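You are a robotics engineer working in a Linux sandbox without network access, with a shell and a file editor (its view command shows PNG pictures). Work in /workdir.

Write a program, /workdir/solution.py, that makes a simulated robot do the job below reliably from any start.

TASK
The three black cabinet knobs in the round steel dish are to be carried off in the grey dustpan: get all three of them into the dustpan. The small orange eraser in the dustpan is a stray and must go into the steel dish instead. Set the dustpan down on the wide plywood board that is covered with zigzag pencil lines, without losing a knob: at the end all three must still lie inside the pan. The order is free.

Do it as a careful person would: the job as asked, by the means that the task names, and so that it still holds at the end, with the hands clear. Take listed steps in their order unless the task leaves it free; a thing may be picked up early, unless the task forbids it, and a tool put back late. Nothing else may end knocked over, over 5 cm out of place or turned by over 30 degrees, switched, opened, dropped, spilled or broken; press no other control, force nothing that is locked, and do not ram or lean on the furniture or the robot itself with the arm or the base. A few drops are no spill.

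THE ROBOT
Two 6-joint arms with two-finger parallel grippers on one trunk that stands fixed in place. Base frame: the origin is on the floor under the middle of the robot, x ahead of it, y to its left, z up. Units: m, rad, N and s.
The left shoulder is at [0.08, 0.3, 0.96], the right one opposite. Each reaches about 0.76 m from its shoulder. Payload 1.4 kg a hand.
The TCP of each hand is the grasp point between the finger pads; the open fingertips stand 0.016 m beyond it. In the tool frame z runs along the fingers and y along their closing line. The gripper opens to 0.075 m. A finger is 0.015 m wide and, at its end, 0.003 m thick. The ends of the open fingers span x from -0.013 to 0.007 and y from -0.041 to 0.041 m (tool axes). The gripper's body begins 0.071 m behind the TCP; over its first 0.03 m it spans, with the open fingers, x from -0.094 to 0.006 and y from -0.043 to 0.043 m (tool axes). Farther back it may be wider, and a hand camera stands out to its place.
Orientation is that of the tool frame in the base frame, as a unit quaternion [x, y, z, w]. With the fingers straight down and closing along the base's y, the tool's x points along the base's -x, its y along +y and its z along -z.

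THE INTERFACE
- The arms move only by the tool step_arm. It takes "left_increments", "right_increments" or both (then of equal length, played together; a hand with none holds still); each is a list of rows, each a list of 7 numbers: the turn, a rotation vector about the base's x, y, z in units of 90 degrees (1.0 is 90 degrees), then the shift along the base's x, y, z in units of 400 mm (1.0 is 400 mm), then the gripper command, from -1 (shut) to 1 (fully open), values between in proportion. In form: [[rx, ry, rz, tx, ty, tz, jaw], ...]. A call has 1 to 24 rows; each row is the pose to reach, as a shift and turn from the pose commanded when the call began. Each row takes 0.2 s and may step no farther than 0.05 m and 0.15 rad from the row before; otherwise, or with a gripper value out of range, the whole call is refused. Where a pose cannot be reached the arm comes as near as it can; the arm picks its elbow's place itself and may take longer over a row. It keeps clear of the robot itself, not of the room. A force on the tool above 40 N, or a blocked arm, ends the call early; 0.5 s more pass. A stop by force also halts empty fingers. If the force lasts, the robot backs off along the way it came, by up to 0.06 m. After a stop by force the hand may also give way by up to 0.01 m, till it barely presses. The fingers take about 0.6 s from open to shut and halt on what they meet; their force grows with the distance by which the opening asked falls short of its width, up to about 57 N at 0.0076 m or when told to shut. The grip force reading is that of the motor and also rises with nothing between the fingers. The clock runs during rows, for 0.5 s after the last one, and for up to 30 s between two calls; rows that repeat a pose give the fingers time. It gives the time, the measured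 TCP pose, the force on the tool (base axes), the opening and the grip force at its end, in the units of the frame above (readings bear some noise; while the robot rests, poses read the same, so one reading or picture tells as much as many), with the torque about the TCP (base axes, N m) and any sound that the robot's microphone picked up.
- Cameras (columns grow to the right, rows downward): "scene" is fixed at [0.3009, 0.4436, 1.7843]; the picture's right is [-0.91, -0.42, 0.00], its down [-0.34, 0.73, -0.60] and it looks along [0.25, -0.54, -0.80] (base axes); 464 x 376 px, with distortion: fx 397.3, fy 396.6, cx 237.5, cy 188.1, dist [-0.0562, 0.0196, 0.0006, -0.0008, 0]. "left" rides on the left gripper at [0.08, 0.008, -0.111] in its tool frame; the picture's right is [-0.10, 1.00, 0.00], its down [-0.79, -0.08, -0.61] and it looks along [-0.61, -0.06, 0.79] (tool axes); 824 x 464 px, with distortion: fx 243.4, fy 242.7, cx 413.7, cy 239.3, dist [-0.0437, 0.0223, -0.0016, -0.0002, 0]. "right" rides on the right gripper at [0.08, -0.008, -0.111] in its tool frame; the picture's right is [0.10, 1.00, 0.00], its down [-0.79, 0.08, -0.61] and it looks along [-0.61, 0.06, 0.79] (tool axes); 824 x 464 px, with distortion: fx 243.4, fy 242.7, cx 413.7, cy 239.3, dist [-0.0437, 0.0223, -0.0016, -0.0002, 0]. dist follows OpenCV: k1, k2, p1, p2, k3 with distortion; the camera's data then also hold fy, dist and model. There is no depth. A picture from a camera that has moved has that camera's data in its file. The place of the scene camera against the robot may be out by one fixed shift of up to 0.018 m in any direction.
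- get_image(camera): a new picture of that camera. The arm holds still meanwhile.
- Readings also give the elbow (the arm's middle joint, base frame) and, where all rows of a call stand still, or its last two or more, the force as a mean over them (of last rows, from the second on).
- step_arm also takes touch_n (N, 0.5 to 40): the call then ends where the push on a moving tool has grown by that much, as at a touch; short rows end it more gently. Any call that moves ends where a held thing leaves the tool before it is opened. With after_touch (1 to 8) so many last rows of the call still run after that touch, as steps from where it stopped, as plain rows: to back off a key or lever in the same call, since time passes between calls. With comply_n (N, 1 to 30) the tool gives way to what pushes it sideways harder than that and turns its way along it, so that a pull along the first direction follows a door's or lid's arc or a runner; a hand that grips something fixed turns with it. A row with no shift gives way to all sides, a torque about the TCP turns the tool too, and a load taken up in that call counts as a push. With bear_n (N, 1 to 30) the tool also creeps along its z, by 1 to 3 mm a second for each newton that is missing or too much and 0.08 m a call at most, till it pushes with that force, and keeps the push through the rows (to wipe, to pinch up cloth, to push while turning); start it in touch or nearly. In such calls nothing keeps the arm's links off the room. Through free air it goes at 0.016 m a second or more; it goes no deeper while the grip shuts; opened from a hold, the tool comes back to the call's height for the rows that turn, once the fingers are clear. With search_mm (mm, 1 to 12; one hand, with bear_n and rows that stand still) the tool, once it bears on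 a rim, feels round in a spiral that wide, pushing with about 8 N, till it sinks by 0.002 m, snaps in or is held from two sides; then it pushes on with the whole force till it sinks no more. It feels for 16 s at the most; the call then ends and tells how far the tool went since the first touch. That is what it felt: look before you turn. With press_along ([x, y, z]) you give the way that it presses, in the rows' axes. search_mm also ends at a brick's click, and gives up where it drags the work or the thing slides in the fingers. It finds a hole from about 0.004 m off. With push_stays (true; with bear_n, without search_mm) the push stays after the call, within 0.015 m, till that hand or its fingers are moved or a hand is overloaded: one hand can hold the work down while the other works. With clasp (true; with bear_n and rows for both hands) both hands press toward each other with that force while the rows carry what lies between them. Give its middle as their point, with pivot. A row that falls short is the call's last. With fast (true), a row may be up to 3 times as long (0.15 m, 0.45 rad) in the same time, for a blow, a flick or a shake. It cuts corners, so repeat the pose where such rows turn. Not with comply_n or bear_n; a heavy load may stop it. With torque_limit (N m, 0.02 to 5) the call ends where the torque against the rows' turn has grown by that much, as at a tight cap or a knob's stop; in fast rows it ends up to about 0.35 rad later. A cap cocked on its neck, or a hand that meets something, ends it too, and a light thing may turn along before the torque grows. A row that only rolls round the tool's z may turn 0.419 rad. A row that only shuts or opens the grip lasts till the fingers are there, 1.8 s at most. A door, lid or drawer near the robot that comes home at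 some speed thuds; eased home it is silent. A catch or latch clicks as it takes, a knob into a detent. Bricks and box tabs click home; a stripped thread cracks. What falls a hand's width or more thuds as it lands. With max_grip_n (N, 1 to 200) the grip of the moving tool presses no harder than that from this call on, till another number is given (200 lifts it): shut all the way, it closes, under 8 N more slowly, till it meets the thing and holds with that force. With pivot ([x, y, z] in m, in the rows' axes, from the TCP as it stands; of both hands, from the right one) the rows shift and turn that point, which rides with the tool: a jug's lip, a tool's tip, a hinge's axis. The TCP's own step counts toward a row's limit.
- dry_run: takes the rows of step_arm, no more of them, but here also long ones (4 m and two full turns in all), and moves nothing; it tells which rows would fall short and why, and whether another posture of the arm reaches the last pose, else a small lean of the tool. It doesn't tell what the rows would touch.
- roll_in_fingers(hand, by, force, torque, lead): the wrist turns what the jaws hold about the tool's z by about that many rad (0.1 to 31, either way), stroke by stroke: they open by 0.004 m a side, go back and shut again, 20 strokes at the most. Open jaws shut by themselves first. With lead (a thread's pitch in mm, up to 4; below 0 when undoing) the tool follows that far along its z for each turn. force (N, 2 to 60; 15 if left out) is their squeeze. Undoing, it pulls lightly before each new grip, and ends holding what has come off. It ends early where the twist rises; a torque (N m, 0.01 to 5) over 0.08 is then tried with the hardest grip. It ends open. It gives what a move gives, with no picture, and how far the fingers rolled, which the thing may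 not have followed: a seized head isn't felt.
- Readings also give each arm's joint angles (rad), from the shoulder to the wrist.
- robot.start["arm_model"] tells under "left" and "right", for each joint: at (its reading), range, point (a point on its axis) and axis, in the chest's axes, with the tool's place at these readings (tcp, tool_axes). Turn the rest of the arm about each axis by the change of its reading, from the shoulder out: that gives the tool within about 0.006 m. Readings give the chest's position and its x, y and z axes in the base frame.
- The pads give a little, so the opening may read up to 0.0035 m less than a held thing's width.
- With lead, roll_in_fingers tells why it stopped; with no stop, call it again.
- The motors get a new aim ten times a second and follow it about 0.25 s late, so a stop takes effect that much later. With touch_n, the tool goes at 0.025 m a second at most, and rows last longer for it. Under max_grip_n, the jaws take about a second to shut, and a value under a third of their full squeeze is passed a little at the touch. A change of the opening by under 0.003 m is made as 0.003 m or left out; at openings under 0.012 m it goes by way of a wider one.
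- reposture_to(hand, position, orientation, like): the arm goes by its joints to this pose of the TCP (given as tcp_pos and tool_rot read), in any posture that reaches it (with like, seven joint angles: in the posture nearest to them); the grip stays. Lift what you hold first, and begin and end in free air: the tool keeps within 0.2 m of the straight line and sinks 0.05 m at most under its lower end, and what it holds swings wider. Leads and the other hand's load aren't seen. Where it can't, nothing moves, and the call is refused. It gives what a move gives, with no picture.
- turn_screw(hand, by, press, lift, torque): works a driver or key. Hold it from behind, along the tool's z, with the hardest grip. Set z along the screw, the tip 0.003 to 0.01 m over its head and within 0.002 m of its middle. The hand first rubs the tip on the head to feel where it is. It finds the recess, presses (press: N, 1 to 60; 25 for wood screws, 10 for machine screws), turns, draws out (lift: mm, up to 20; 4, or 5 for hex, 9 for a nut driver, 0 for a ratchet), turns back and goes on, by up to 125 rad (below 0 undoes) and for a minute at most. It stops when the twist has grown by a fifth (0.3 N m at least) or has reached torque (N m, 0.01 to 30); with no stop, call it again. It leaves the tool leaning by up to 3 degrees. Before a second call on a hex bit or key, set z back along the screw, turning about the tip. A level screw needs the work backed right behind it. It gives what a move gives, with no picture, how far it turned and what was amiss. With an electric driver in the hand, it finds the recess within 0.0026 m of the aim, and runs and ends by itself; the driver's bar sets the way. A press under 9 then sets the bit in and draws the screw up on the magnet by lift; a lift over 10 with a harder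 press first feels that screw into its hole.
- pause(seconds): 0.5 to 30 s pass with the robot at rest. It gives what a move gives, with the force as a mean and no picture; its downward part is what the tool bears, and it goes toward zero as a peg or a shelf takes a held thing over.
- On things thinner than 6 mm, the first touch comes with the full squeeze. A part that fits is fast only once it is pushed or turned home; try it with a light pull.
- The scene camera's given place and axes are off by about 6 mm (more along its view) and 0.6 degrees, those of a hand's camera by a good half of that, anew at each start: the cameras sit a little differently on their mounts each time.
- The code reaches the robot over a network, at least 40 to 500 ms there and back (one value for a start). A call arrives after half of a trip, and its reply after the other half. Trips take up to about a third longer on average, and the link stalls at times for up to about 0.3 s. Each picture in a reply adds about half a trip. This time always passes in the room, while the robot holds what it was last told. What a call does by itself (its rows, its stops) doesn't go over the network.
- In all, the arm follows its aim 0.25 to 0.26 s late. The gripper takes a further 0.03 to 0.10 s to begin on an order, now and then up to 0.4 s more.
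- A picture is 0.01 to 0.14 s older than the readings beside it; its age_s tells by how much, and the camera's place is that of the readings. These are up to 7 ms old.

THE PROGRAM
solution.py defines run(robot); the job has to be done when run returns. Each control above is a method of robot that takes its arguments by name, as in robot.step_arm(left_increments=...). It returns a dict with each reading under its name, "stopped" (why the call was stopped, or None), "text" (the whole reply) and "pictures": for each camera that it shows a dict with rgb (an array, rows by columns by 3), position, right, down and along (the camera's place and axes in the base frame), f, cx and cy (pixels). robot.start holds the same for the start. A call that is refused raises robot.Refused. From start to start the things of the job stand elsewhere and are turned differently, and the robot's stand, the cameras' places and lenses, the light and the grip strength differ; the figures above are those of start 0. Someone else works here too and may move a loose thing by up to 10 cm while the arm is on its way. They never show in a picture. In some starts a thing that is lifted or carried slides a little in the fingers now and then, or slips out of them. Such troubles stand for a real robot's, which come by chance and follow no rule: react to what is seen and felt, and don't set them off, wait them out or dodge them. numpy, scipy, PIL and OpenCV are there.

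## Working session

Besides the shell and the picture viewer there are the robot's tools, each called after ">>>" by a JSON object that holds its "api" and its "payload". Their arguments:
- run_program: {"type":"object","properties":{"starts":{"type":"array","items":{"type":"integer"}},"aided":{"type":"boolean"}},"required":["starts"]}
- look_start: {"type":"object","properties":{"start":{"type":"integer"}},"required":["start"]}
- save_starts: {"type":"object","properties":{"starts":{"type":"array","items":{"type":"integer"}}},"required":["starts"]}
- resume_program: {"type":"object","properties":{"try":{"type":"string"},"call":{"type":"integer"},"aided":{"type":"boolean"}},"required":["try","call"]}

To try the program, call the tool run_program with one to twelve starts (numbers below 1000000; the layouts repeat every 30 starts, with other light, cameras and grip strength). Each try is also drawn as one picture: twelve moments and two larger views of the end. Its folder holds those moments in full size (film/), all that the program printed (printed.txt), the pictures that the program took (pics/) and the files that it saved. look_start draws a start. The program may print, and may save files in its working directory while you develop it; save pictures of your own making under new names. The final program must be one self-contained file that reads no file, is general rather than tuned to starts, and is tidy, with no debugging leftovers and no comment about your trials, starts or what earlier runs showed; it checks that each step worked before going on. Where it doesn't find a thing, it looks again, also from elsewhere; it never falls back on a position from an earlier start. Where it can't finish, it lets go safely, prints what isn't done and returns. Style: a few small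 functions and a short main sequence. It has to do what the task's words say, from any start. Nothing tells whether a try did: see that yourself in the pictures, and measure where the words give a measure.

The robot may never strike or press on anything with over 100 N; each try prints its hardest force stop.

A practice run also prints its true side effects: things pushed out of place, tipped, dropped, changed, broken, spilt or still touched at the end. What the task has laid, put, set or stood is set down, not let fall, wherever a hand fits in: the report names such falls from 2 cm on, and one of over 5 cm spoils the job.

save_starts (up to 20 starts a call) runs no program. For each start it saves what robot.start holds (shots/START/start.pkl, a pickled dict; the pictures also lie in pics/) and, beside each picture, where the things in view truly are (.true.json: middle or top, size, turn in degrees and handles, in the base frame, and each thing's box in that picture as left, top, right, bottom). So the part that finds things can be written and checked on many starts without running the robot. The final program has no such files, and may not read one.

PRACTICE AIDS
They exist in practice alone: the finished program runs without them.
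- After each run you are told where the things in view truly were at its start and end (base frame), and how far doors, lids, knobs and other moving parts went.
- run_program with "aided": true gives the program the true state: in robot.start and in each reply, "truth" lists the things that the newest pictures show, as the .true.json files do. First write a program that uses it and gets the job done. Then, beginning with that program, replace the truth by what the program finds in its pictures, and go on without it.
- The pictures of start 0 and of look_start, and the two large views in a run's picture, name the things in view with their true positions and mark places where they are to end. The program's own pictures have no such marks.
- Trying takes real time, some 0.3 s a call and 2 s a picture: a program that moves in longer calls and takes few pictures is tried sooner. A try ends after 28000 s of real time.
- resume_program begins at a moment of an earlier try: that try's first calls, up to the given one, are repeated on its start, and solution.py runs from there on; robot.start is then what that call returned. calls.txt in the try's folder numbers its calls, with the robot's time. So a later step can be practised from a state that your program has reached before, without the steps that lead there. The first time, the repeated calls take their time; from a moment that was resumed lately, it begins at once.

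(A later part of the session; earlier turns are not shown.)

```bash
cd /workdir; cat dev/wrap.py; cat dev/tr.sh; cat dev/sumr.py; ls runs
```

```text
# ======================= dev wrapper (not part of the final program) =======================
import pickle as _pk, sys as _sys, time as _time, traceback as _tb
_T = []; _LOG = []; _TRUE = {}; _CALL = [0]; _Q = []
_NAMES = {'dustpan': 'pan', 'steel parts dish': 'dish', 'penciled shelf panel': 'board', 'cabinet knob': 'knob', 'eraser': 'eraser'}
def _w(*a): _T.append(' '.join(str(x) for x in a))
def _r(v, k=1000): return np.round(np.array(v, float) * k).astype(int).tolist()
def _stack():
    f = _sys._getframe(2); out = []
    while f:
        if not f.f_code.co_name.startswith(('_', '<')) and f.f_globals is globals() and f.f_code.co_name not in ('run', 'sort_parts', 'deliver_pan', 'move'): out.append(f.f_code.co_name)
        f = f.f_back
    return '/'.join(out[::-1])
def _truth(o):
    cur = {}
    for t in o.get('truth') or []:
        if t['name'] in _NAMES and 'centre' in t: cur.setdefault(_NAMES[t['name']], []).append(t)
    out = []
    for n, ts in cur.items():
        for t in ts:
            key = (n, tuple(t['centre']), t['tilt'])
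            if key not in _SHOWN: _SHOWN.add(key); out.append('%s %s y%d t%d' % (n, _r(t['centre']), t['yaw'], t['tilt']))
    if out: _w('      TRUE', '; '.join(out))
    _TRUE.update(cur); return cur
_SHOWN = set()
_step, _look, _search, _picture, _best, _refind, _lower, _run = Arm.step, Arm.look, Tracker.search, Arm.picture, Tracker.best_fit, Tracker.refind, Arm.lower, run
def _nstep(s, shift, spin, row=0.03, **kw):
    ok = _step(s, shift, spin, row, **kw); _CALL[0] += 1; o = s.reply; h = s.hand; p, r = s.pose()
    extra = [l[:150] for l in o['text'].split('\n') if not l.startswith(('left_', 'right_', 'time_s', 'chest', 'truth')) and 'joints allow' not in l]
    _w(_CALL[0], '%.0fs' % o['time_s'], h[0], _stack(), 'd', _r(shift), 'at', _r(p), _r(yaw_and_tilt(r), 57.3), 'F', _r(o[h + '_force'], 1), 'Tx', o[h + '_wrist_torque'][0], 'w', s.width, 'q4 %.2f' % o[h + '_joint angles'][3], o['stopped'] or '', extra or '')
    return ok
def _npicture(s):
    o = s.robot.get_image(camera=s.hand); _CALL[0] += 1; p = o['pictures'][s.hand]; s._o = o
    _LOG.append(dict(call=_CALL[0], hand=s.hand, tag=_stack(), truth=o.get('truth'), reply={k: v for k, v in s.reply.items() if k != 'pictures'},
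                     pic={k: v for k, v in p.items() if k != 'rgb'}, before=_pk.dumps(s.tracker.__dict__), shift=s.finger_shift.copy(), load=s.load and s.load.name))
    return View(p)
def _state(t): return ' '.join('%s%s %s y%d t%d' % (n, '' if n in t.seen else '?', _r(t[n][:3]), t[n][5] * 57.3, np.hypot(*t[n][3:5]) * 57.3) for n in sorted(t.known))
def _nlook(s):
    _Q.clear(); t0 = _time.time(); v = _look(s); t = s.tracker; _LOG[-1]['after'] = t.state.copy()
    _w(_CALL[0], '   LOOK', _Q, 'err', _r(t.state[0, :3]), _r(t.state[0, 3:], 573), _state(t), '%.1fs' % (_time.time() - t0)); _truth(s._o)
    return v
def _nbest(s, view, outlines):
    b = _best(s, view, outlines); _Q.append({' PDB'[k]: (round(float(q), 2), len(outlines[k])) for k, q in b[2].items()}); return b
def _nsearch(s, view, name):
    _search(s, view, name); _LOG[-1]['after'] = s.state.copy(); _w('      SEARCH', name, name in s.seen, _state(s))
def _nrefind(s, view, part):
    p = _refind(s, view, part); _w('      FIND', part.name, _r(part.place[:3]), '%.2f' % part.score, '->', p and (_r(p.place[:3]), int(p.place[3] * 57.3), round(float(p.score), 2))); return p
def _nlower(s, *a, **k):
    g = _lower(s, *a, **k); _w('      LOWERED', _r(s.pose()[0] - a[0]))
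    if 'truth' in s.robot.start: _npicture(s); _truth(s._o)
    return g
Arm.step, Arm.look, Tracker.search, Arm.picture, Tracker.best_fit, Tracker.refind, Arm.lower = _nstep, _nlook, _nsearch, _npicture, _nbest, _nrefind, _nlower
_choose = choose_grip
def choose_grip(arm, part, others, spice):
    g = _choose(arm, part, others, spice); _w('      GRIP', part.name, _r(part.place[:3]), np.round(g, 3), 'others', [(o.name[0], _r(o.place[:2])) for o in others]); return g
def run(robot):
    t0 = _time.time(); _truth(robot.start)
    try: _run(robot)
    except Exception: print(_tb.format_exc()[-900:])
    finally:
        open('trace.txt', 'w').write('\n'.join(_T)); _pk.dump(_LOG, open('log2.pkl', 'wb'))
        print('calls', _CALL[0], 'real %.0fs' % (_time.time() - t0), 'unseen', sum('?' in l for l in _T if 'LOOK' in l), 'searches', sum('SEARCH' in l for l in _T), 'far', sum('out of reach' in l for l in _T))
#!/bin/bash
# tr.sh RUN FROM TO : trace between calls
awk -v a=$2 -v b=$3 '{ if ($1 ~ /^[0-9]+$/) c=$1; if (c>=a && c<=b) print }' /workdir/runs/$1/trace.txt | sed 's/approach/app/;s/go_to_lookout/lookout/;s/left hand out of reach, approached as far as the arm can//;s/, /,/g;s/np.float64//g' | cut -c1-${4:-185}
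# summary of traces: python dev/sumr.py 008
import sys,glob,re
for d in sorted(glob.glob('/workdir/runs/%s_start*'%sys.argv[1]),key=lambda d:int(d.split('start')[1])):
    try: L=open(d+'/trace.txt').read().split('\n')
    except FileNotFoundError: continue
    low=[l.split('LOWERED')[1].strip() for l in L if 'LOWERED' in l]
    qs=[float(x) for l in L if 'LOOK' in l for x in re.findall(r'\((0\.\d+),',l)]
    print(d.split('/')[-1],'picks',sum('GRIP' in l for l in L),'lost',sum('-> None' in l for l in L),'minq',sorted(qs)[:3],'srch',[l.split()[1][0]+l.split()[2][0] for l in L if 'SEARCH' in l],'minq4',min(float(x) for l in L for x in re.findall(r'q4 (\d\.\d+)',l)))
    print('    lowered',' '.join(x.replace(' ','') for x in low))
    for l in L:
        if re.search(r"q4 \d\.\d+ +[^ ]",l) and "can't t" not in l: print('    !',l[:40],'...',l.split('q4')[1][:170])
003_start0
004_start0
005_start0
005_start15
005_start3
006_start1
006_start10
006_start14
006_start21
006_start22
006_start5
006_start7
006_start8
007_start0
007_start1
007_start21
008_start11
008_start12
008_start13
008_start15
008_start16
008_start17
008_start2
008_start3
008_start4
008_start5
008_start6
008_start9
```

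```bash
cd /workdir; dev/tr.sh 008_start9 0 48
```

```text
      TRUE knob [540,265,926] y0 t0; knob [540,215,926] y0 t0; knob [590,240,926] y0 t0; pan [598,30,932] y-180 t0; eraser [600,100,909] y0 t0; dish [565,240,921] y0 t0; board [587,-326
1 2s l start d [0,0,108] at [301,298,982] [-171,2] F [-2,0,-3] Tx -0.01 w 0.075 q4 1.70  
2 4s l start/lookout d [134,-77,107] at [442,223,1096] [-8,25] F [-6,2,-5] Tx -0.06 w 0.075 q4 0.90  
4 6s r start d [-14,0,112] at [379,-303,979] [-171,2] F [0,-1,-2] Tx 0.02 w 0.075 q4 1.33  
5 8s r start/lookout d [56,102,110] at [439,-202,1096] [9,25] F [3,0,4] Tx 0.0 w 0.075 q4 0.88  
7 9s l survey/lookout d [0,-6,-6] at [439,218,1093] [-9,24] F [4,-1,4] Tx 0.05 w 0.075 q4 0.91  
8    LOOK [] err [0,0,0] [0,0,0]  1.4s
      SEARCH pan True pan [565,37,900] y0 t0
      SEARCH dish True dish [571,248,900] y1 t0 pan [565,37,900] y0 t0
      FIND knob [544,221,914] 0.96 -> ([544,220,914],-5,1.0)
      FIND knob [596,246,914] 0.95 -> ([596,246,914],0,0.98)
      FIND knob [545,271,914] 0.92 -> ([543,271,914],7,0.98)
      FIND eraser [596,110,903] 0.85 -> ([596,107,903],-2,1.0)
      GRIP knob [543,271,914] [-0.6    0.     0.044] others [('e',[596,107]),('k',[544,220]),('k',[596,246])]
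9 14s l pick/app/travel d [80,69,-115] at [521,284,977] [-37,27] F [-9,-2,-4] Tx 0.08 w 0.0439 q4 1.09  
10    LOOK [{'D': (0.89,38),'P': (0.88,109)}] err [0,2,0] [18,-42,-10] dish [571,246,900] y-1 t0 pan [564,35,900] y0 t0 2.0s
      FIND knob [543,271,914] 0.98 -> ([546,267,914],-39,0.89)
11 15s l pick/app d [21,-13,-22] at [546,276,958] [-37,29] F [3,0,2] Tx 0.11 w 0.0439 q4 1.04  
12    LOOK [{'D': (0.92,38),'P': (0.89,109)}] err [1,2,-1] [18,-45,-14] dish [570,243,900] y-1 t0 pan [562,33,900] y0 t0 1.8s
      FIND knob [543,271,914] 0.98 -> ([547,265,914],-43,0.8)
13 17s l pick/app d [-5,-7,-2] at [546,267,957] [-38,29] F [2,0,2] Tx 0.06 w 0.0439 q4 1.04  
14    LOOK [{'D': (0.9,39),'P': (0.87,112)}] err [2,2,-2] [17,-47,-14] dish [570,243,900] y0 t0 pan [563,33,900] y0 t0 1.6s
      FIND knob [543,271,914] 0.98 -> ([546,266,914],-41,0.85)
15 18s l pick/lower d [0,-1,-23] at [543,265,936] [-39,29] F [1,1,2] Tx 0.0 w 0.0439 q4 1.11  
16 19s l pick/lower d [3,0,-10] at [546,264,925] [-39,29] F [2,1,0] Tx -0.02 w 0.0439 q4 1.15  
17 20s l pick/lower d [1,1,-4] at [545,265,921] [-39,29] F [-1,0,1] Tx 0.0 w 0.0439 q4 1.16  
      LOWERED [-1,-1,0]
19 22s l pick/grip d [0,0,0] at [547,266,921] [-38,29] F [-3,1,1] Tx -0.06 w 0.0298 q4 1.16  
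20 24s l pick/rise d [0,0,51] at [544,266,967] [-38,28] F [-8,0,-2] Tx -0.01 w 0.0297 q4 0.94  
21 26s l put/app/travel d [6,-210,2] at [548,140,965] [-32,32] F [-2,0,0] Tx 0.02 w 0.0058 q4 1.02 stopped in row 7 (left hand): the held thing left the tool; the commanded pose is now 
22 27s l survey/lookout/rise d [0,0,7] at [547,140,970] [-32,32] F [1,-1,0] Tx 0.01 w 0.0 q4 1.00  
23 29s l survey/lookout d [-108,78,118] at [444,217,1087] [-8,24] F [3,-1,2] Tx -0.07 w 0.0748 q4 0.84  
24    LOOK [{'D': (0.87,48),'P': (0.91,173)}] err [0,-1,-3] [8,-40,-16] dish [570,242,900] y0 t0 pan [562,32,900] y0 t0 1.9s
      TRUE knob [513,170,912] y-26 t0
      FIND knob [544,215,914] 1.00 -> ([545,216,914],-6,1.0)
      FIND knob [597,240,914] 0.97 -> ([596,240,914],0,0.99)
      FIND knob [519,170,900] 0.96 -> ([518,171,900],-19,0.97)
      FIND eraser [592,99,903] 0.93 -> ([594,101,903],-2,1.0)
      GRIP knob [518,171,900] [ 0.15  -0.003  0.044] others [('k',[545,216]),('e',[594,101]),('k',[596,240])]
25 32s l pick/app/travel d [52,-42,-117] at [491,175,981] [-8,29] F [-1,1,3] Tx -0.01 w 0.0449 q4 1.32  
26    LOOK [{'D': (0.91,42),'P': (0.92,163)}] err [0,0,2] [12,-36,-15] dish [570,242,900] y4 t0 pan [561,31,900] y-1 t0 3.0s
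      FIND knob [518,171,900] 0.97 -> ([520,171,900],-9,0.92)
27 34s l pick/app d [22,-8,-44] at [509,168,949] [-7,29] F [2,-1,5] Tx 0.04 w 0.0449 q4 1.34  
28    LOOK [{'D': (0.79,40),'P': (0.9,139)}] err [-1,-1,3] [10,-31,-9] dish [571,243,900] y1 t0 pan [562,32,900] y0 t0 2.6s
      TRUE knob [589,240,927] y1 t0
      FIND knob [518,171,900] 0.97 -> ([519,172,900],-7,0.82)
29 37s l pick/lower d [11,1,-28] at [526,156,929] [-10,31] F [-1,-2,6] Tx 0.12 w 0.0447 q4 1.36  
30 38s l pick/lower d [-8,12,-14] at [527,156,924] [-11,32] F [-1,-4,7] Tx 0.22 w 0.0445 q4 1.39  
31 39s l pick/lower d [-9,12,-11] at [528,157,921] [-10,32] F [2,-7,10] Tx 0.36 w 0.0444 q4 1.41  
32 40s l pick/lower d [-9,12,-9] at [527,158,920] [-10,31] F [-6,-7,9] Tx 0.38 w 0.0442 q4 1.40  
      LOWERED [9,-11,13]
      TRUE knob [511,168,912] y-27 t0; knob [544,219,926] y24 t0; knob [578,256,927] y23 t0; dish [557,251,921] y24 t0
34 42s l pick/rise d [0,0,52] at [496,195,928] [3,21] F [-8,0,-1] Tx -0.03 w 0.0449 q4 1.29  
35 43s l pick/rise d [30,-35,43] at [524,172,961] [-5,29] F [8,-2,1] Tx -0.06 w 0.0449 q4 1.20  
36 44s l pick/rise d [3,-13,11] at [529,159,973] [-10,32] F [0,0,-1] Tx -0.02 w 0.0449 q4 1.21  
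37 46s l survey/lookout d [-89,60,118] at [442,214,1090] [-9,25] F [6,-2,2] Tx 0.04 w 0.0748 q4 0.90  
38    LOOK [{'D': (0.55,48),'P': (0.88,174)},{'P': (0.82,174)}] err [8,-9,1] [1,-35,-13] dish? [571,242,900] y2 t0 pan [561,33,900] y0 t0 5.1s
      TRUE knob [508,187,912] y-40 t0; knob [544,239,926] y8 t0; knob [586,265,926] y7 t0; pan [587,48,932] y179 t0; eraser [591,116,909] y-1 t0; dish [564,266,921] y7 t0
      SEARCH dish True dish [575,253,900] y0 t0 pan [560,33,900] y0 t0
      FIND knob [554,227,914] 0.98 -> ([554,228,914],0,0.98)
      FIND knob [597,254,914] 0.97 -> ([598,254,914],5,0.97)
      FIND knob [522,176,900] 0.94 -> ([522,175,900],-16,0.95)
      FIND eraser [592,106,903] 0.94 -> ([595,105,903],-2,1.0)
      GRIP knob [522,175,900] [-1.2    0.     0.044] others [('e',[595,105]),('k',[554,228]),('k',[598,254])]
39 53s l pick/app/travel d [71,-2,-113] at [511,203,983] [-80,29] F [-5,0,-2] Tx 0.04 w 0.0449 q4 0.79  [': row 14 (row 14: joint 4 at its end (1 is at the shoulder); short by 0.005 m a
40    LOOK [{'D': (0.87,32),'P': (0.89,107)}] err [-1,-16,2] [7,-55,-3] dish [575,251,900] y-2 t0 pan [560,33,900] y0 t0 2.3s
      FIND knob [522,175,900] 0.95 -> None
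41 57s l survey/lookout d [-69,20,96] at [442,220,1082] [-10,24] F [7,-1,3] Tx -0.02 w 0.0748 q4 0.94  
42    LOOK [{'D': (0.9,47),'P': (0.9,172)}] err [5,-20,1] [15,-37,-5] dish [576,250,900] y0 t0 pan [559,33,900] y-1 t0 2.1s
      FIND knob [555,224,914] 0.97 -> ([554,223,914],-4,0.99)
      FIND knob [599,251,914] 0.96 -> ([599,250,914],1,0.96)
      FIND knob [522,170,900] 0.95 -> ([521,171,900],-20,0.97)
      FIND eraser [592,102,903] 0.98 -> ([593,102,903],-3,1.0)
      GRIP knob [599,250,914] [-0.3    0.     0.044] others [('e',[593,102]),('k',[554,223]),('k',[521,171])]
43 60s l pick/app/travel d [130,44,-93] at [569,259,988] [-22,31] F [-10,-1,-4] Tx 0.01 w 0.0449 q4 0.91  
44    LOOK [{'D': (0.91,48),'P': (0.87,148)}] err [6,-17,1] [19,-42,-12] dish [575,249,900] y2 t0 pan [559,33,900] y-1 t0 2.1s
      FIND knob [599,250,914] 0.96 -> ([598,250,914],-24,0.94)
45 62s l pick/app d [22,-9,-33] at [593,257,957] [-22,32] F [-2,0,0] Tx 0.0 w 0.0449 q4 0.90  
46    LOOK [{'D': (0.92,43),'P': (0.87,117)}] err [7,-15,0] [19,-46,-12] dish [574,248,900] y0 t0 pan [560,32,900] y-1 t0 1.8s
      FIND knob [599,250,914] 0.96 -> ([598,248,914],-27,0.92)
47 64s l pick/app d [-2,-7,-2] at [595,249,956] [-22,32] F [-4,0,-2] Tx 0.05 w 0.0449 q4 0.87  
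48    LOOK [{'D': (0.94,45),'P': (0.87,116)}] err [7,-16,0] [18,-46,-11] dish [574,248,900] y0 t0 pan [560,31,900] y-1 t0 1.7s
      FIND knob [599,250,914] 0.96 -> ([599,248,914],-24,0.92)
```

```bash
cd /workdir; for s in 11 12 15 16 17; do echo == $s; cat runs/008_start$s/printed.txt | head -8; done; python dev/sumr.py 008
```

```text
== 11
The knob slipped out of the fingers.
calls 182 real 334s unseen 10 searches 4 far 1
== 12
The pan slipped out of the fingers.
calls 200 real 357s unseen 13 searches 4 far 0
== 15
The knob slipped out of the fingers.
The knob slipped out of the fingers.
calls 382 real 699s unseen 48 searches 6 far 7
== 16
The knob slipped out of the fingers.
calls 157 real 323s unseen 10 searches 4 far 1
== 17
The knob slipped out of the fingers.
Not done: only 2 of the 3 knobs were seen in the dustpan.
calls 229 real 425s unseen 14 searches 4 far 6
008_start2 picks 5 lost 2 minq [0.79, 0.79, 0.79] srch ['pT', 'dT', 'pT', 'bF', 'bT'] minq4 0.73
    lowered [1,0,-1] [1,0,2] [1,0,1] [0,-1,-2] [0,0,1] [2,-1,0] [2,0,-1] [2,-1,1] [-1,0,-2] [2,-1,-2]
    ! 35 41s l survey/go_to_lookout d [-144, 1 ...  0.74  ['left hand out of reach, approached as far as the arm can: row 9 (row 9: joint 4 at its end (1 is at the shoulder); short by 0.005 m and 0.017 rad)']
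008_start3 picks 14 lost 11 minq [0.85, 0.85, 0.85] srch ['pT', 'dT'] minq4 0.76
    lowered [2,0,2] [0,1,0] [2,-1,1] [2,2,1] [1,-1,4]
008_start4 picks 4 lost 0 minq [0.82, 0.84, 0.85] srch ['pT', 'dT', 'pT', 'bT'] minq4 0.79
    lowered [1,0,1] [1,-1,1] [1,-1,-1] [2,-1,2] [1,0,0] [2,-1,0] [1,-1,1] [3,-1,1] [-2,0,1] [3,-1,2]
008_start5 picks 14 lost 11 minq [0.82, 0.85, 0.86] srch ['pT', 'dT'] minq4 0.78
    lowered [1,0,4] [1,-1,0] [0,0,2] [1,0,-1] [4,-2,3]
008_start6 picks 4 lost 0 minq [0.82, 0.84, 0.84] srch ['pT', 'dT', 'pT', 'bT'] minq4 0.81
    lowered [1,1,1] [1,0,0] [0,-1,0] [2,-1,1] [2,0,1] [2,-1,-1] [0,-1,1] [2,0,0] [1,-2,0] [4,0,0]
008_start9 picks 9 lost 3 minq [0.3, 0.34, 0.38] srch ['pT', 'dT', 'dT', 'pF', 'pF', 'pF', 'pF'] minq4 0.75
    lowered [-1,-1,0] [9,-11,13] [1,0,2] [0,-2,-3] [2,-4,10] [1,1,0] [2,0,0] [2,-2,7]
    ! 21 26s l put/approach/travel d [6, -210, ...  1.02 stopped in row 7 (left hand): the held thing left the tool; the commanded pose is now the measured one ['stopped in row 7 (left hand): the held thing left the tool;
    ! 39 53s l pick/approach/travel d [71, -2, ...  0.79  ['left hand out of reach, approached as far as the arm can: row 14 (row 14: joint 4 at its end (1 is at the shoulder); short by 0.005 m and 0.052 rad)']
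    ! 74 94s l survey/go_to_lookout d [-144, 1 ...  0.86  ['left hand out of reach, approached as far as the arm can: row 9 (row 9: joint 4 at its end (1 is at the shoulder); short by 0.008 m and 0.017 rad)']
    ! 122 157s l survey/go_to_lookout d [-120, ...  0.84  ['left hand out of reach, approached as far as the arm can: row 10 (row 10: joint 4 at its end (1 is at the shoulder); short by 0.009 m and 0.017 rad)']
    ! 140 185s l survey/go_to_lookout d [-75,  ...  0.91  ['heard: thud, thud, thud, thud']
    ! 142 188s l survey/go_to_lookout d [23, - ...  0.75  ['heard: thud']
    ! 146 197s l survey/go_to_lookout d [-61,  ...  0.97  ['left hand out of reach, approached as far as the arm can: row 5 (row 5: joint 4 at its end (1 is at the shoulder); short by 0.018 m and 0.035 rad)']
008_start11 picks 5 lost 2 minq [0.82, 0.84, 0.85] srch ['pT', 'dT', 'pT', 'bT'] minq4 0.79
    lowered [0,0,-1] [1,0,-2] [2,-2,2] [1,0,0] [2,-1,4] [1,0,2] [3,-2,-1] [0,1,0] [3,-1,2] [0,0,0] [1,-1,-2]
    ! 18 23s l pick/rise d [0, 0, 52] at [545, ...  1.01 stopped in row 3 (left hand): the held thing left the tool; the commanded pose is now the measured one ['stopped in row 3 (left hand): the held thing left the tool;
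008_start12 picks 4 lost 1 minq [0.83, 0.83, 0.84] srch ['pT', 'dT', 'pT', 'bT'] minq4 0.75
    lowered [1,0,2] [2,-2,-1] [-1,-1,-1] [2,-1,1] [1,0,-1] [2,-1,2] [2,-2,0] [3,-1,-2] [0,0,-1] [0,0,-7] [4,-1,-1]
    ! 149 177s r carry_pan/travel d [-3, -60,  ...  1.24 stopped in row 5 (right hand): the held thing left the tool; the commanded pose is now the measured one ['stopped in row 5 (right hand): the held thing left the too
008_start13 picks 6 lost 1 minq [0.84, 0.85, 0.85] srch ['pT', 'dT', 'pT', 'bT'] minq4 0.8
    lowered [-1,1,0] [0,-1,-1] [0,1,-1] [1,0,-5] [1,-1,2] [-1,1,-4] [0,1,-1] [1,-1,0] [1,1,1] [3,0,2] [-1,0,-4] [1,-1,-3]
008_start15 picks 7 lost 2 minq [0.67, 0.67, 0.76] srch ['pT', 'dT', 'pT', 'bT', 'pT', 'bT'] minq4 0.6
    lowered [1,0,-1] [0,0,0] [4,-5,3] [1,0,0] [3,-2,3] [0,1,1] [1,-1,1] [1,-1,-1] [2,-1,0] [3,0,1] [-1,0,1] [2,0,0] [-1,0,-4] [0,0,-22] [-1,1,-9] [2,1,-19] [0,-1,0] [0,1,-11] [-1,-1,0] [1,-1,-2]
    ! 20 25s l pick/grip d [0, 0, 0] at [549,  ...  1.14 stopped in row 1 (left hand): the held thing left the tool; the commanded pose is now the measured one ['stopped in row 1 (left hand): the held thing left the tool;
    ! 21 27s l pick/rise d [0, 0, 52] at [549, ...  0.87 stopped in row 3 (left hand): the held thing left the tool; the commanded pose is now the measured one ['stopped in row 3 (left hand): the held thing left the tool;
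    ! 93 120s l pick/rise d [-1, 0, 49] at [59 ...  0.85 stopped in row 3 (left hand): the held thing left the tool; the commanded pose is now the measured one ['stopped in row 3 (left hand): the held thing left the tool;
    ! 245 302s r survey/go_to_lookout d [-188, ...  0.75  ['right hand out of reach, approached as far as the arm can: row 13 (row 13: joint 4 at its end (1 is at the shoulder); short by 0.017 m and 0.035 rad)']
    ! 295 355s r survey/go_to_lookout d [-171, ...  0.77  ['right hand out of reach, approached as far as the arm can: row 13 (row 13: joint 4 at its end (1 is at the shoulder); short by 0.029 m and 0.052 rad)']
    ! 297 357s r survey/go_to_lookout d [-10,  ...  0.77  ['right hand out of reach, approached as far as the arm can: row 1 (row 1: joint 4 at its end (1 is at the shoulder); short by 0.007 m and 0.017 rad)']
    ! 342 404s r survey/go_to_lookout d [-160, ...  0.81  ['right hand out of reach, approached as far as the arm can: row 13 (row 13: joint 4 at its end (1 is at the shoulder); short by 0.006 m and 0.017 rad)']
008_start16 picks 4 lost 5 minq [0.83, 0.84, 0.85] srch ['pT', 'dT', 'pT', 'bT'] minq4 0.46
    lowered [0,0,1] [0,0,0] [0,-1,1] [0,0,1] [1,0,1] [1,0,1] [2,-1,1] [0,-1,-5] [2,-1,3]
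    ! 21 30s l put/approach/travel d [-7, -169 ...  1.01 stopped in row 9 (left hand): the held thing left the tool; the commanded pose is now the measured one ['stopped in row 9 (left hand): the held thing left the tool;
008_start17 picks 11 lost 10 minq [0.66, 0.66, 0.73] srch ['pT', 'dT', 'pT', 'bT'] minq4 0.33
    lowered [1,0,-1] [1,-1,1] [2,-2,0] [1,0,2] [3,-1,-2] [1,0,0] [3,-2,0] [2,0,0] [4,0,2] [-1,0,-6] [1,0,-4]
    ! 21 23s l put/approach/travel d [15, -206 ...  1.05 stopped in row 6 (left hand): the held thing left the tool; the commanded pose is now the measured one ['stopped in row 6 (left hand): the held thing left the tool;
    ! 25 28s l survey/go_to_lookout d [31, -11 ...  0.64  ['left hand out of reach, approached as far as the arm can: row 4 (row 4: joint 4 at its end (1 is at the shoulder); short by 0.013 m and 0.017 rad)']
    ! 56 61s l pick/approach/travel d [136, 2, ...  0.33  ['left hand out of reach, approached as far as the arm can: row 12 (row 12: joint 4 at its end (1 is at the shoulder); short by 0.003 m and 0.017 rad)']
    ! 109 130s l survey/go_to_lookout d [-127, ...  0.81  ['left hand out of reach, approached as far as the arm can: row 11 (row 11: joint 4 at its end (1 is at the shoulder); short by 0.006 m and 0.035 rad)']
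    ! 113 139s l survey/go_to_lookout d [-130, ...  0.80  ['left hand out of reach, approached as far as the arm can: row 11 (row 11: joint 4 at its end (1 is at the shoulder); short by 0.006 m and 0.035 rad)']
    ! 117 147s l survey/go_to_lookout d [-128, ...  0.81  ['left hand out of reach, approached as far as the arm can: row 11 (row 11: joint 4 at its end (1 is at the shoulder); short by 0.005 m and 0.035 rad)']
    ! 228 265s r survey/go_to_lookout d [-80,  ...  0.88  ['right hand out of reach, approached as far as the arm can: row 6 (row 6: joint 4 at its end (1 is at the shoulder); short by 0.01 m and 0.017 rad)']
```

```bash
cd /workdir; dev/tr.sh 008_start9 104 142 170 | grep -v FIND
```

```text
104 135s l pick/lower d [-1,-1,-4] at [555,230,921] [26,28] F [-2,0,0] Tx 0.02 w 0.0437 q4 1.17  
      LOWERED [1,1,0]
106 137s l pick/grip d [0,0,0] at [556,230,920] [26,28] F [2,-1,3] Tx 0.07 w 0.0297 q4 1.18  
107 138s l pick/rise d [0,0,52] at [554,230,968] [27,28] F [-10,1,-5] Tx 0.01 w 0.0297 q4 0.95  
108 142s l put/app/travel d [-15,-227,5] at [537,5,971] [-31,36] F [-12,7,-5] Tx 0.03 w 0.0297 q4 0.94  
109    LOOK [{'P': (0.88,109)}] err [4,-23,-3] [6,-48,1] dish? [574,250,900] y-1 t0 pan [561,35,900] y0 t0 1.8s
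      TRUE knob [525,23,981] y-48 t9
110 143s l put/app d [20,-17,-30] at [555,-11,943] [-32,38] F [0,1,0] Tx 0.11 w 0.0297 q4 0.86  
111    LOOK [{'P': (0.87,89)}] err [3,-23,-4] [5,-49,1] dish? [574,250,900] y-1 t0 pan [561,35,900] y0 t0 2.0s
      TRUE knob [545,7,950] y-49 t9
112 145s l put/lower d [6,-4,-22] at [564,-18,926] [-32,40] F [7,-5,2] Tx 0.06 w 0.0297 q4 0.91  
113 146s l put/lower d [-4,3,-11] at [560,-16,911] [-33,39] F [6,-4,4] Tx 0.08 w 0.0297 q4 0.96  
114 147s l put/lower d [0,1,-4] at [561,-16,910] [-32,39] F [3,-1,2] Tx 0.08 w 0.0297 q4 0.98  
115 148s l put/lower d [-1,1,-4] at [562,-17,910] [-32,40] F [1,-1,0] Tx 0.04 w 0.0297 q4 1.00  
116 149s l put/lower d [-1,2,-4] at [562,-17,909] [-32,40] F [3,-1,3] Tx 0.05 w 0.0297 q4 1.01  
117 150s l put/lower d [-1,2,-4] at [562,-15,909] [-32,40] F [4,-2,5] Tx 0.06 w 0.0297 q4 1.01  
      LOWERED [2,0,0]
      TRUE knob [553,0,917] y-49 t4
119 152s l put/release/grip d [0,0,0] at [562,-17,909] [-32,40] F [3,-2,3] Tx 0.08 w 0.0445 q4 1.01  
120 153s l survey/lookout/rise d [0,0,62] at [555,-11,949] [-32,38] F [11,-6,2] Tx -0.04 w 0.0447 q4 0.85  
121 154s l survey/lookout/rise d [8,-6,22] at [560,-17,967] [-33,41] F [0,1,-2] Tx 0.01 w 0.0447 q4 0.83  
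122 157s l survey/lookout d [-120,233,123] at [449,208,1093] [-9,26] F [-5,0,-5] Tx -0.01 w 0.0747 q4 0.84  ['left hand out of reach,apped as far as the arm can: row 10 (
123    LOOK [{'D': (0.92,48),'P': (0.91,177)}] err [3,-23,-3] [12,-42,-5] dish [574,250,900] y-1 t0 pan [561,35,900] y0 t0 1.6s
      TRUE knob [553,0,916] y-49 t0; pan [589,51,932] y179 t0; eraser [592,120,909] y-1 t0
      GRIP knob [520,172,900] [ 0.3   -0.003  0.044] others [('k',[582,35]),('e',[594,104]),('k',[564,-18])]
124 160s l pick/app/travel d [47,-39,-124] at [492,173,981] [2,30] F [3,0,2] Tx -0.01 w 0.0437 q4 1.36  
125    LOOK [{'D': (0.89,42),'P': (0.9,159)}] err [6,-23,1] [11,-33,1] dish [575,250,900] y-2 t0 pan [560,35,900] y0 t0 2.7s
126 162s l pick/app d [21,-6,-41] at [514,169,942] [2,29] F [1,0,3] Tx 0.0 w 0.0437 q4 1.39  
127    LOOK [{'D': (0.88,38),'P': (0.85,117)}] err [6,-23,2] [10,-30,2] dish [575,251,900] y-2 t0 pan [560,34,900] y0 t0 3.3s
128 165s l pick/lower d [3,-1,-23] at [518,166,925] [1,29] F [0,0,5] Tx 0.03 w 0.0437 q4 1.43  
129 166s l pick/lower d [-1,2,-12] at [519,164,915] [1,29] F [0,-2,5] Tx 0.0 w 0.0437 q4 1.47  
130 167s l pick/lower d [-2,3,-5] at [519,166,915] [2,29] F [-4,0,5] Tx 0.16 w 0.0437 q4 1.47  
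131 168s l pick/lower d [-2,2,-5] at [520,166,914] [1,30] F [1,-3,9] Tx 0.28 w 0.0437 q4 1.48  
132 169s l pick/lower d [-2,2,-5] at [520,166,914] [1,30] F [-7,-1,8] Tx 0.32 w 0.0435 q4 1.48  
      LOWERED [2,-2,7]
      TRUE knob [509,189,913] y-41 t0; knob [554,-1,916] y-49 t0; knob [571,51,916] y2 t0; pan [589,50,932] y179 t0; dish [565,271,921] y10 t0
134 175s l pick/grip d [0,0,0] at [521,168,912] [0,29] F [-2,-1,9] Tx 0.25 w 0.0327 q4 1.48  
135 176s l pick/rise d [0,0,60] at [500,179,932] [6,22] F [1,0,-3] Tx 0.19 w 0.0325 q4 1.33  
136 178s l pick/rise d [20,-10,39] at [517,174,957] [3,27] F [6,-1,-3] Tx 0.37 w 0.0325 q4 1.27  
137 179s l pick/rise d [4,-5,15] at [522,171,973] [1,29] F [-1,2,-7] Tx 0.38 w 0.0323 q4 1.25  
138 181s l put/app/travel d [-14,-122,7] at [516,49,991] [-29,32] F [-8,4,-6] Tx 0.31 w 0.0307 q4 1.00  
139    LOOK [{'D': (0.95,19),'P': (0.38,128)},{'D': (0.96,19)}] err [6,-25,2] [8,-31,-3] dish [575,251,900] y-2 t0 pan? [560,34,900] y0 t0 3.2s
      TRUE knob [502,68,988] y-89 t16; knob [524,-97,942] y-20 t30; knob [499,-145,943] y-76 t30; pan [510,-89,969] y152 t29; eraser [541,-28,941] y-28 t30; dish [564,272
140 185s l survey/lookout d [-75,172,98] at [447,203,1099] [-15,26] F [-6,1,-6] Tx -0.08 w 0.0 q4 0.91  ['heard: thud,thud,thud,thud']
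141    LOOK [{'D': (0.92,37),'P': (0.38,149)},{'D': (0.92,37)}] err [6,-25,3] [13,-32,-2] dish [575,251,900] y-2 t0 pan? [560,34,900] y0 t0 3.5s
      TRUE knob [1,1182,34] y-19 t50; knob [-143,1213,72] y-101 t47; knob [659,799,19] y143 t140; pan [256,330,32] y84 t0; eraser [514,280,11] y168 t90
      SEARCH pan False dish [575,251,900] y-2 t0 pan? [560,34,900] y0 t0
142 188s l survey/lookout d [23,-104,-39] at [466,105,1066] [-18,24] F [-4,2,-2] Tx -0.05 w 0.075 q4 0.75  ['heard: thud']
```

```bash
cd /workdir; dev/tr.sh 008_start3 72 92 170; echo; echo ======; dev/tr.sh 008_start5 68 84 170
```

```text
72    LOOK [{'D': (0.93,43),'P': (0.92,161)}] err [1,-2,4] [2,-2,-20] dish [622,284,900] y0 t0 pan [612,78,900] y-1 t0 1.7s
      FIND knob [596,322,914] 0.95 -> ([595,322,914],16,0.97)
      FIND knob [609,74,903] 0.90 -> ([607,75,903],-30,0.99)
      FIND knob [647,286,914] 0.66 -> ([647,287,914],8,0.67)
      FIND eraser [648,149,903] 0.93 -> ([646,147,903],-5,0.99)
      GRIP knob [595,322,914] [-0.6   -0.003  0.044] others [('e',[646,147]),('k',[607,75]),('k',[647,287])]
73 83s l pick/app/travel d [130,117,-99] at [565,332,989] [-31,31] F [-10,-3,-4] Tx 0.02 w 0.0437 q4 0.89  
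74    LOOK [{'D': (0.86,41),'P': (0.92,147)}] err [2,0,2] [3,-10,-23] dish [622,284,900] y0 t0 pan [612,78,900] y0 t0 1.8s
      FIND knob [595,322,914] 0.97 -> None
75 85s l survey/lookout d [-127,-116,101] at [446,220,1086] [-9,24] F [5,0,3] Tx -0.05 w 0.0747 q4 0.95  
76    LOOK [{'D': (0.92,44),'P': (0.92,164)}] err [2,-2,3] [1,0,-20] dish [622,284,900] y0 t0 pan [612,78,900] y0 t0 1.6s
      FIND knob [609,74,903] 0.99 -> ([609,74,903],-30,1.0)
      FIND knob [594,321,914] 0.96 -> ([594,321,914],16,0.99)
      FIND knob [646,286,914] 0.80 -> ([646,286,914],7,0.81)
      FIND eraser [648,149,903] 0.90 -> ([645,147,903],-11,0.98)
      GRIP knob [646,286,914] [0.    0.003 0.044] others [('k',[609,74]),('k',[594,321]),('e',[645,147])]
77 89s l pick/app/travel d [174,71,-104] at [618,289,993] [-1,38] F [7,0,3] Tx -0.01 w 0.0437 q4 0.93  
78    LOOK [{'D': (0.96,48),'P': (0.85,100)}] err [2,-3,3] [3,4,-24] dish [622,284,900] y0 t0 pan [612,78,900] y0 t0 1.8s
      FIND knob [646,286,914] 0.81 -> ([647,286,914],-3,0.91)
79 90s l pick/app d [23,2,-36] at [641,289,952] [-1,38] F [-11,-1,-3] Tx 0.1 w 0.0437 q4 0.91  
80    LOOK [{'D': (0.93,43),'P': (0.85,93)}] err [2,-3,2] [4,3,-25] dish [622,284,900] y0 t0 pan [612,78,900] y0 t0 1.8s
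      FIND knob [646,286,914] 0.81 -> ([644,286,914],-4,0.89)
81 92s l pick/lower d [3,0,-20] at [645,289,937] [-2,37] F [-10,0,0] Tx 0.0 w 0.0437 q4 0.92  
82 92s l pick/lower d [-1,0,-10] at [644,290,923] [-2,37] F [-12,0,-4] Tx 0.01 w 0.0437 q4 0.94  
83 93s l pick/lower d [0,-1,-4] at [646,291,922] [-1,37] F [2,-1,2] Tx -0.06 w 0.0437 q4 0.96  
      LOWERED [2,2,1]
85 95s l pick/grip d [0,0,0] at [648,290,922] [-1,38] F [-2,0,2] Tx 0.02 w 0.0298 q4 0.96  
86 96s l pick/rise d [0,0,50] at [641,291,950] [-1,37] F [-3,0,-5] Tx 0.02 w 0.0298 q4 0.85  
87 97s l pick/rise d [6,0,22] at [648,289,973] [-1,40] F [-7,0,-4] Tx -0.02 w 0.0298 q4 0.81  
88 101s l put/app/travel d [-87,-246,1] at [558,43,988] [-27,40] F [-9,6,-5] Tx -0.07 w 0.0298 q4 1.02  
89    LOOK [{'P': (0.89,116)}] err [1,3,4] [7,1,-24] dish? [622,284,900] y0 t0 pan [612,78,900] y0 t0 3.5s
      TRUE knob [553,51,989] y-25 t2
90 102s l put/app d [18,-18,-44] at [577,33,943] [-27,37] F [-6,4,-2] Tx 0.02 w 0.0298 q4 0.89  
91    LOOK [{'P': (0.9,109)}] err [1,4,5] [5,8,-25] dish? [622,284,900] y0 t0 pan [612,77,900] y0 t0 1.5s
      TRUE knob [573,35,943] y-25 t1
92 104s l put/lower d [5,-5,-20] at [582,26,926] [-28,38] F [3,-2,2] Tx 0.01 w 0.0298 q4 0.95  

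======
68 92s l pick/lower d [-1,0,-4] at [613,299,920] [17,32] F [11,-1,5] Tx 0.01 w 0.0441 q4 0.98  
      LOWERED [1,0,-1]
70 94s l pick/grip d [0,0,0] at [613,299,920] [18,32] F [-7,0,0] Tx 0.01 w 0.0296 q4 0.98  
71 95s l pick/rise d [0,0,52] at [609,298,958] [17,33] F [9,1,2] Tx -0.06 w 0.0296 q4 0.85  
72 96s l pick/rise d [4,1,14] at [614,301,970] [18,34] F [14,0,4] Tx -0.05 w 0.0296 q4 0.82  
73 100s l put/app/travel d [-46,-246,1] at [565,57,981] [-26,39] F [-11,6,-5] Tx 0.04 w 0.0296 q4 0.96  
74    LOOK [{'P': (0.86,117)}] err [2,5,-1] [8,13,9] dish? [616,288,900] y4 t0 pan [609,82,900] y0 t0 1.8s
      TRUE knob [564,62,986] y-42 t6
75 102s l put/app d [22,-20,-39] at [583,42,945] [-26,38] F [-10,5,-3] Tx -0.03 w 0.0296 q4 0.86  
76    LOOK [{'P': (0.93,108)}] err [2,5,-1] [8,14,9] dish? [616,288,900] y4 t0 pan [609,82,900] y0 t0 2.0s
      TRUE knob [585,40,949] y-43 t6
77 104s l put/lower d [7,-1,-23] at [590,40,927] [-26,38] F [-1,1,1] Tx 0.05 w 0.0296 q4 0.89  
78 105s l put/lower d [-1,2,-12] at [589,40,913] [-26,37] F [-7,3,0] Tx 0.06 w 0.0296 q4 0.94  
79 106s l put/lower d [1,1,-4] at [594,39,912] [-26,39] F [-2,1,1] Tx 0.01 w 0.0296 q4 0.95  
80 107s l put/lower d [-5,3,-4] at [594,39,912] [-26,39] F [-1,-1,1] Tx 0.01 w 0.0296 q4 0.97  
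81 108s l put/lower d [-5,2,-4] at [594,40,912] [-26,39] F [7,-3,4] Tx 0.07 w 0.0296 q4 0.97  
82 109s l put/lower d [-5,2,-4] at [593,39,912] [-26,39] F [5,-4,3] Tx 0.02 w 0.0296 q4 0.98  
      LOWERED [4,-2,3]
      TRUE knob [596,35,917] y-43 t1
84 111s l put/release/grip d [0,0,0] at [592,40,912] [-26,39] F [1,0,1] Tx -0.03 w 0.0449 q4 0.97  
```

```bash
cd /workdir; grep -n "None" runs/008_start3/trace.txt | head -4;  grep -n "None" runs/008_start5/trace.txt | head -4; dev/tr.sh 008_start5 85 92 170; cat dev/ev.py; cat dev/mont.py; ls runs/008_start3/pics | head -80 | tr '\n' ' '
```

```text
20:      FIND knob [593, 321, 914] 1.00 -> None
100:      FIND knob [592, 320, 914] 1.00 -> None
110:      FIND knob [595, 322, 914] 0.96 -> None
120:      FIND knob [595, 322, 914] 0.97 -> None
86:      FIND knob [586, 261, 914] 0.68 -> None
137:      FIND knob [586, 263, 914] 0.67 -> None
151:      FIND knob [586, 262, 914] 0.68 -> None
165:      FIND knob [585, 262, 914] 0.66 -> None
85 112s l survey/lookout/rise d [0,0,60] at [574,49,942] [-26,35] F [-7,3,-3] Tx -0.06 w 0.0449 q4 0.86  
86 114s l survey/lookout/rise d [17,-8,30] at [593,40,977] [-26,42] F [-8,4,-4] Tx -0.02 w 0.0449 q4 0.79  
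87 116s l survey/lookout d [-150,178,113] at [446,216,1089] [-8,24] F [1,-2,-2] Tx 0.0 w 0.0749 q4 0.91  
88    LOOK [{'D': (0.9,45),'P': (0.91,165)}] err [1,0,1] [7,10,10] dish [616,288,900] y4 t0 pan [609,81,900] y0 t0 2.5s
      TRUE knob [594,96,916] y7 t0; knob [595,35,916] y-43 t0; pan [647,80,932] y180 t0
      FIND knob [596,34,903] 0.99 -> ([596,34,903],-37,0.99)
      FIND knob [596,96,903] 0.97 -> ([596,96,903],-27,0.99)
      FIND knob [586,262,914] 0.66 -> ([586,263,914],5,0.67)
      FIND eraser [640,154,903] 0.95 -> ([641,151,903],-11,0.96)
      GRIP knob [586,263,914] [0.6   0.003 0.044] others [('k',[596,96]),('k',[596,34]),('e',[641,151])]
89 120s l pick/app/travel d [116,40,-110] at [556,254,992] [30,29] F [0,-2,1] Tx 0.04 w 0.0437 q4 0.88  
90    LOOK [{'D': (0.92,41),'P': (0.92,80)}] err [2,-2,0] [5,11,11] dish [616,288,900] y4 t0 pan [609,81,900] y0 t0 1.7s
      FIND knob [586,263,914] 0.67 -> ([583,262,914],24,0.6)
91 122s l pick/app d [21,10,-36] at [580,264,956] [31,29] F [1,-1,1] Tx 0.02 w 0.0437 q4 0.88  
92    LOOK [{'D': (0.93,38),'P': (0.88,66)}] err [2,-2,0] [5,11,13] dish [616,288,900] y4 t0 pan [609,82,900] y0 t0 1.7s
      FIND knob [586,263,914] 0.67 -> None
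import pickle,glob,sys,numpy as np,cv2
sys.path.insert(0,'/workdir/dev')
from mont import load,mont
from scipy.spatial.transform import Rotation as Rot
RUNS=sorted(r.split('/')[-1] for r in glob.glob('/workdir/runs/00[56]_start*'))
NAMES={'dustpan':'pan','steel parts dish':'dish','penciled shelf panel':'board','cabinet knob':'knob','eraser':'eraser'}
def pics(run):
    T={}
    for e in load(run):
        if e['kind']!='pic': continue
        cur={}
        for t in e['truth']:
            if t['name'] in NAMES and 'centre' in t: cur.setdefault(NAMES[t['name']],[]).append(t)
        T.update(cur); e['T']=dict(T); e['cur']=cur
        if e['cam']!='scene': yield e
def tpose(T,n):
    t=T[n][0]; c=t['centre']; a=np.radians(t['yaw'])
    if n=='pan':
        a=(a+2*np.pi)%(2*np.pi)-np.pi; return np.array([c[0]-.038*np.cos(a),c[1]-.038*np.sin(a),c[2]-.032,0,0,a])
    return np.array([c[0],c[1],.9,0,0,a])
def olderr(e):
    x=e['fit'][0] if 'fit' in e else e['err']; return np.r_[x[3:],x[:3]]
def mkview(M,e):
    v=M.View(e['pic']); h=e['cam']; r=e['reply']; P=np.array(r[h+'_tcp_pos']); R=Rot.from_quat(r[h+'_tool_rot'])
    cam=R.inv().apply(v.place-P)
    for s in (1,-1): v.hide(P+R.apply(M.finger(r[h+'_grip_width']/2,s)[:,0]+cam-e['cam_true']))
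    return v
def draw(M,v,worlds,Z=2,crop=(0,300,0,824)):
    im=cv2.resize(v.picture['rgb'],None,fx=Z,fy=Z,interpolation=cv2.INTER_CUBIC)
    for w in worlds:
        if w.ndim==3: uv,n,seen=v.trace(w)
        else: uv=v.project(w); seen=np.ones(len(uv),bool)
        for p,s in zip(uv,seen):
            if s and abs(p).max()<3000: cv2.circle(im,tuple(((p+.5)*Z-.5).round().astype(int).tolist()),1,(0,255,0),-1)
    return im[crop[0]*Z:crop[1]*Z,crop[2]*Z:crop[3]*Z]
import pickle,glob,sys,numpy as np,cv2
def load(run): return pickle.load(open(f'/workdir/runs/{run}/log.pkl','rb'))
def mont(ims,cols,path):
    h=max(i.shape[0] for i in ims); w=max(i.shape[1] for i in ims)
    M=np.zeros((h*((len(ims)+cols-1)//cols),w*cols,3),np.uint8)
    for k,i in enumerate(ims): M[k//cols*h:k//cols*h+i.shape[0],k%cols*w:k%cols*w+i.shape[1]]=i
    cv2.imwrite(path,M[...,::-1])
if __name__=='__main__':
    tags=sys.argv[1].split(','); ims=[]
    for run in sys.argv[2:]:
        L=load(run)
        for t in tags:
            t,_,n=t.partition(':')
            P=[e for e in L if e['kind']=='pic' and e['tag']==t and e['cam']!='scene']
            im=P[int(n or 0)]['pic']['rgb'][:300,150:680].copy()
            cv2.putText(im,run[4:]+' '+t,(5,290),0,.5,(255,255,0)); ims.append(im)
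    mont(ims,len(tags),'/workdir/dev/z.png')
000_left.json 000_left.png 000_right.json 000_right.png 000_scene.json 000_scene.png 003_left.json 003_left.png 007_right.json 007_right.png 009_left.json 009_left.png 012_left.json 012_left.png 014_left.json 014_left.png 019_left.json 019_left.png 021_left.json 021_left.png 023_left.json 023_left.png 026_left.json 026_left.png 034_left.json 034_left.png 041_left.json 041_left.png 044_left.json 044_left.png 046_left.json 046_left.png 049_left.json 049_left.png 055_left.json 055_left.png 058_left.json 058_left.png 069_left.json 069_left.png 075_left.json 075_left.png 078_left.json 078_left.png 080_left.json 080_left.png 083_left.json 083_left.png 085_left.json 085_left.png 088_left.json 088_left.png 090_left.json 090_left.png 093_left.json 093_left.png 095_left.json 095_left.png 099_left.json 099_left.png 106_left.json 106_left.png 108_left.json 108_left.png 116_left.json 116_left.png 123_left.json 123_left.png 125_left.json 125_left.png 128_left.json 128_left.png 130_left.json 130_left.png 132_left.json 132_left.png 135_left.json 135_left.png 137_left.json 137_left.png 
```

View /workdir/runs/008_start3/pics/074_left.png

```text
The path /workdir/runs/008_start3/pics/074_left.png does not exist. Please provide a valid path.
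```

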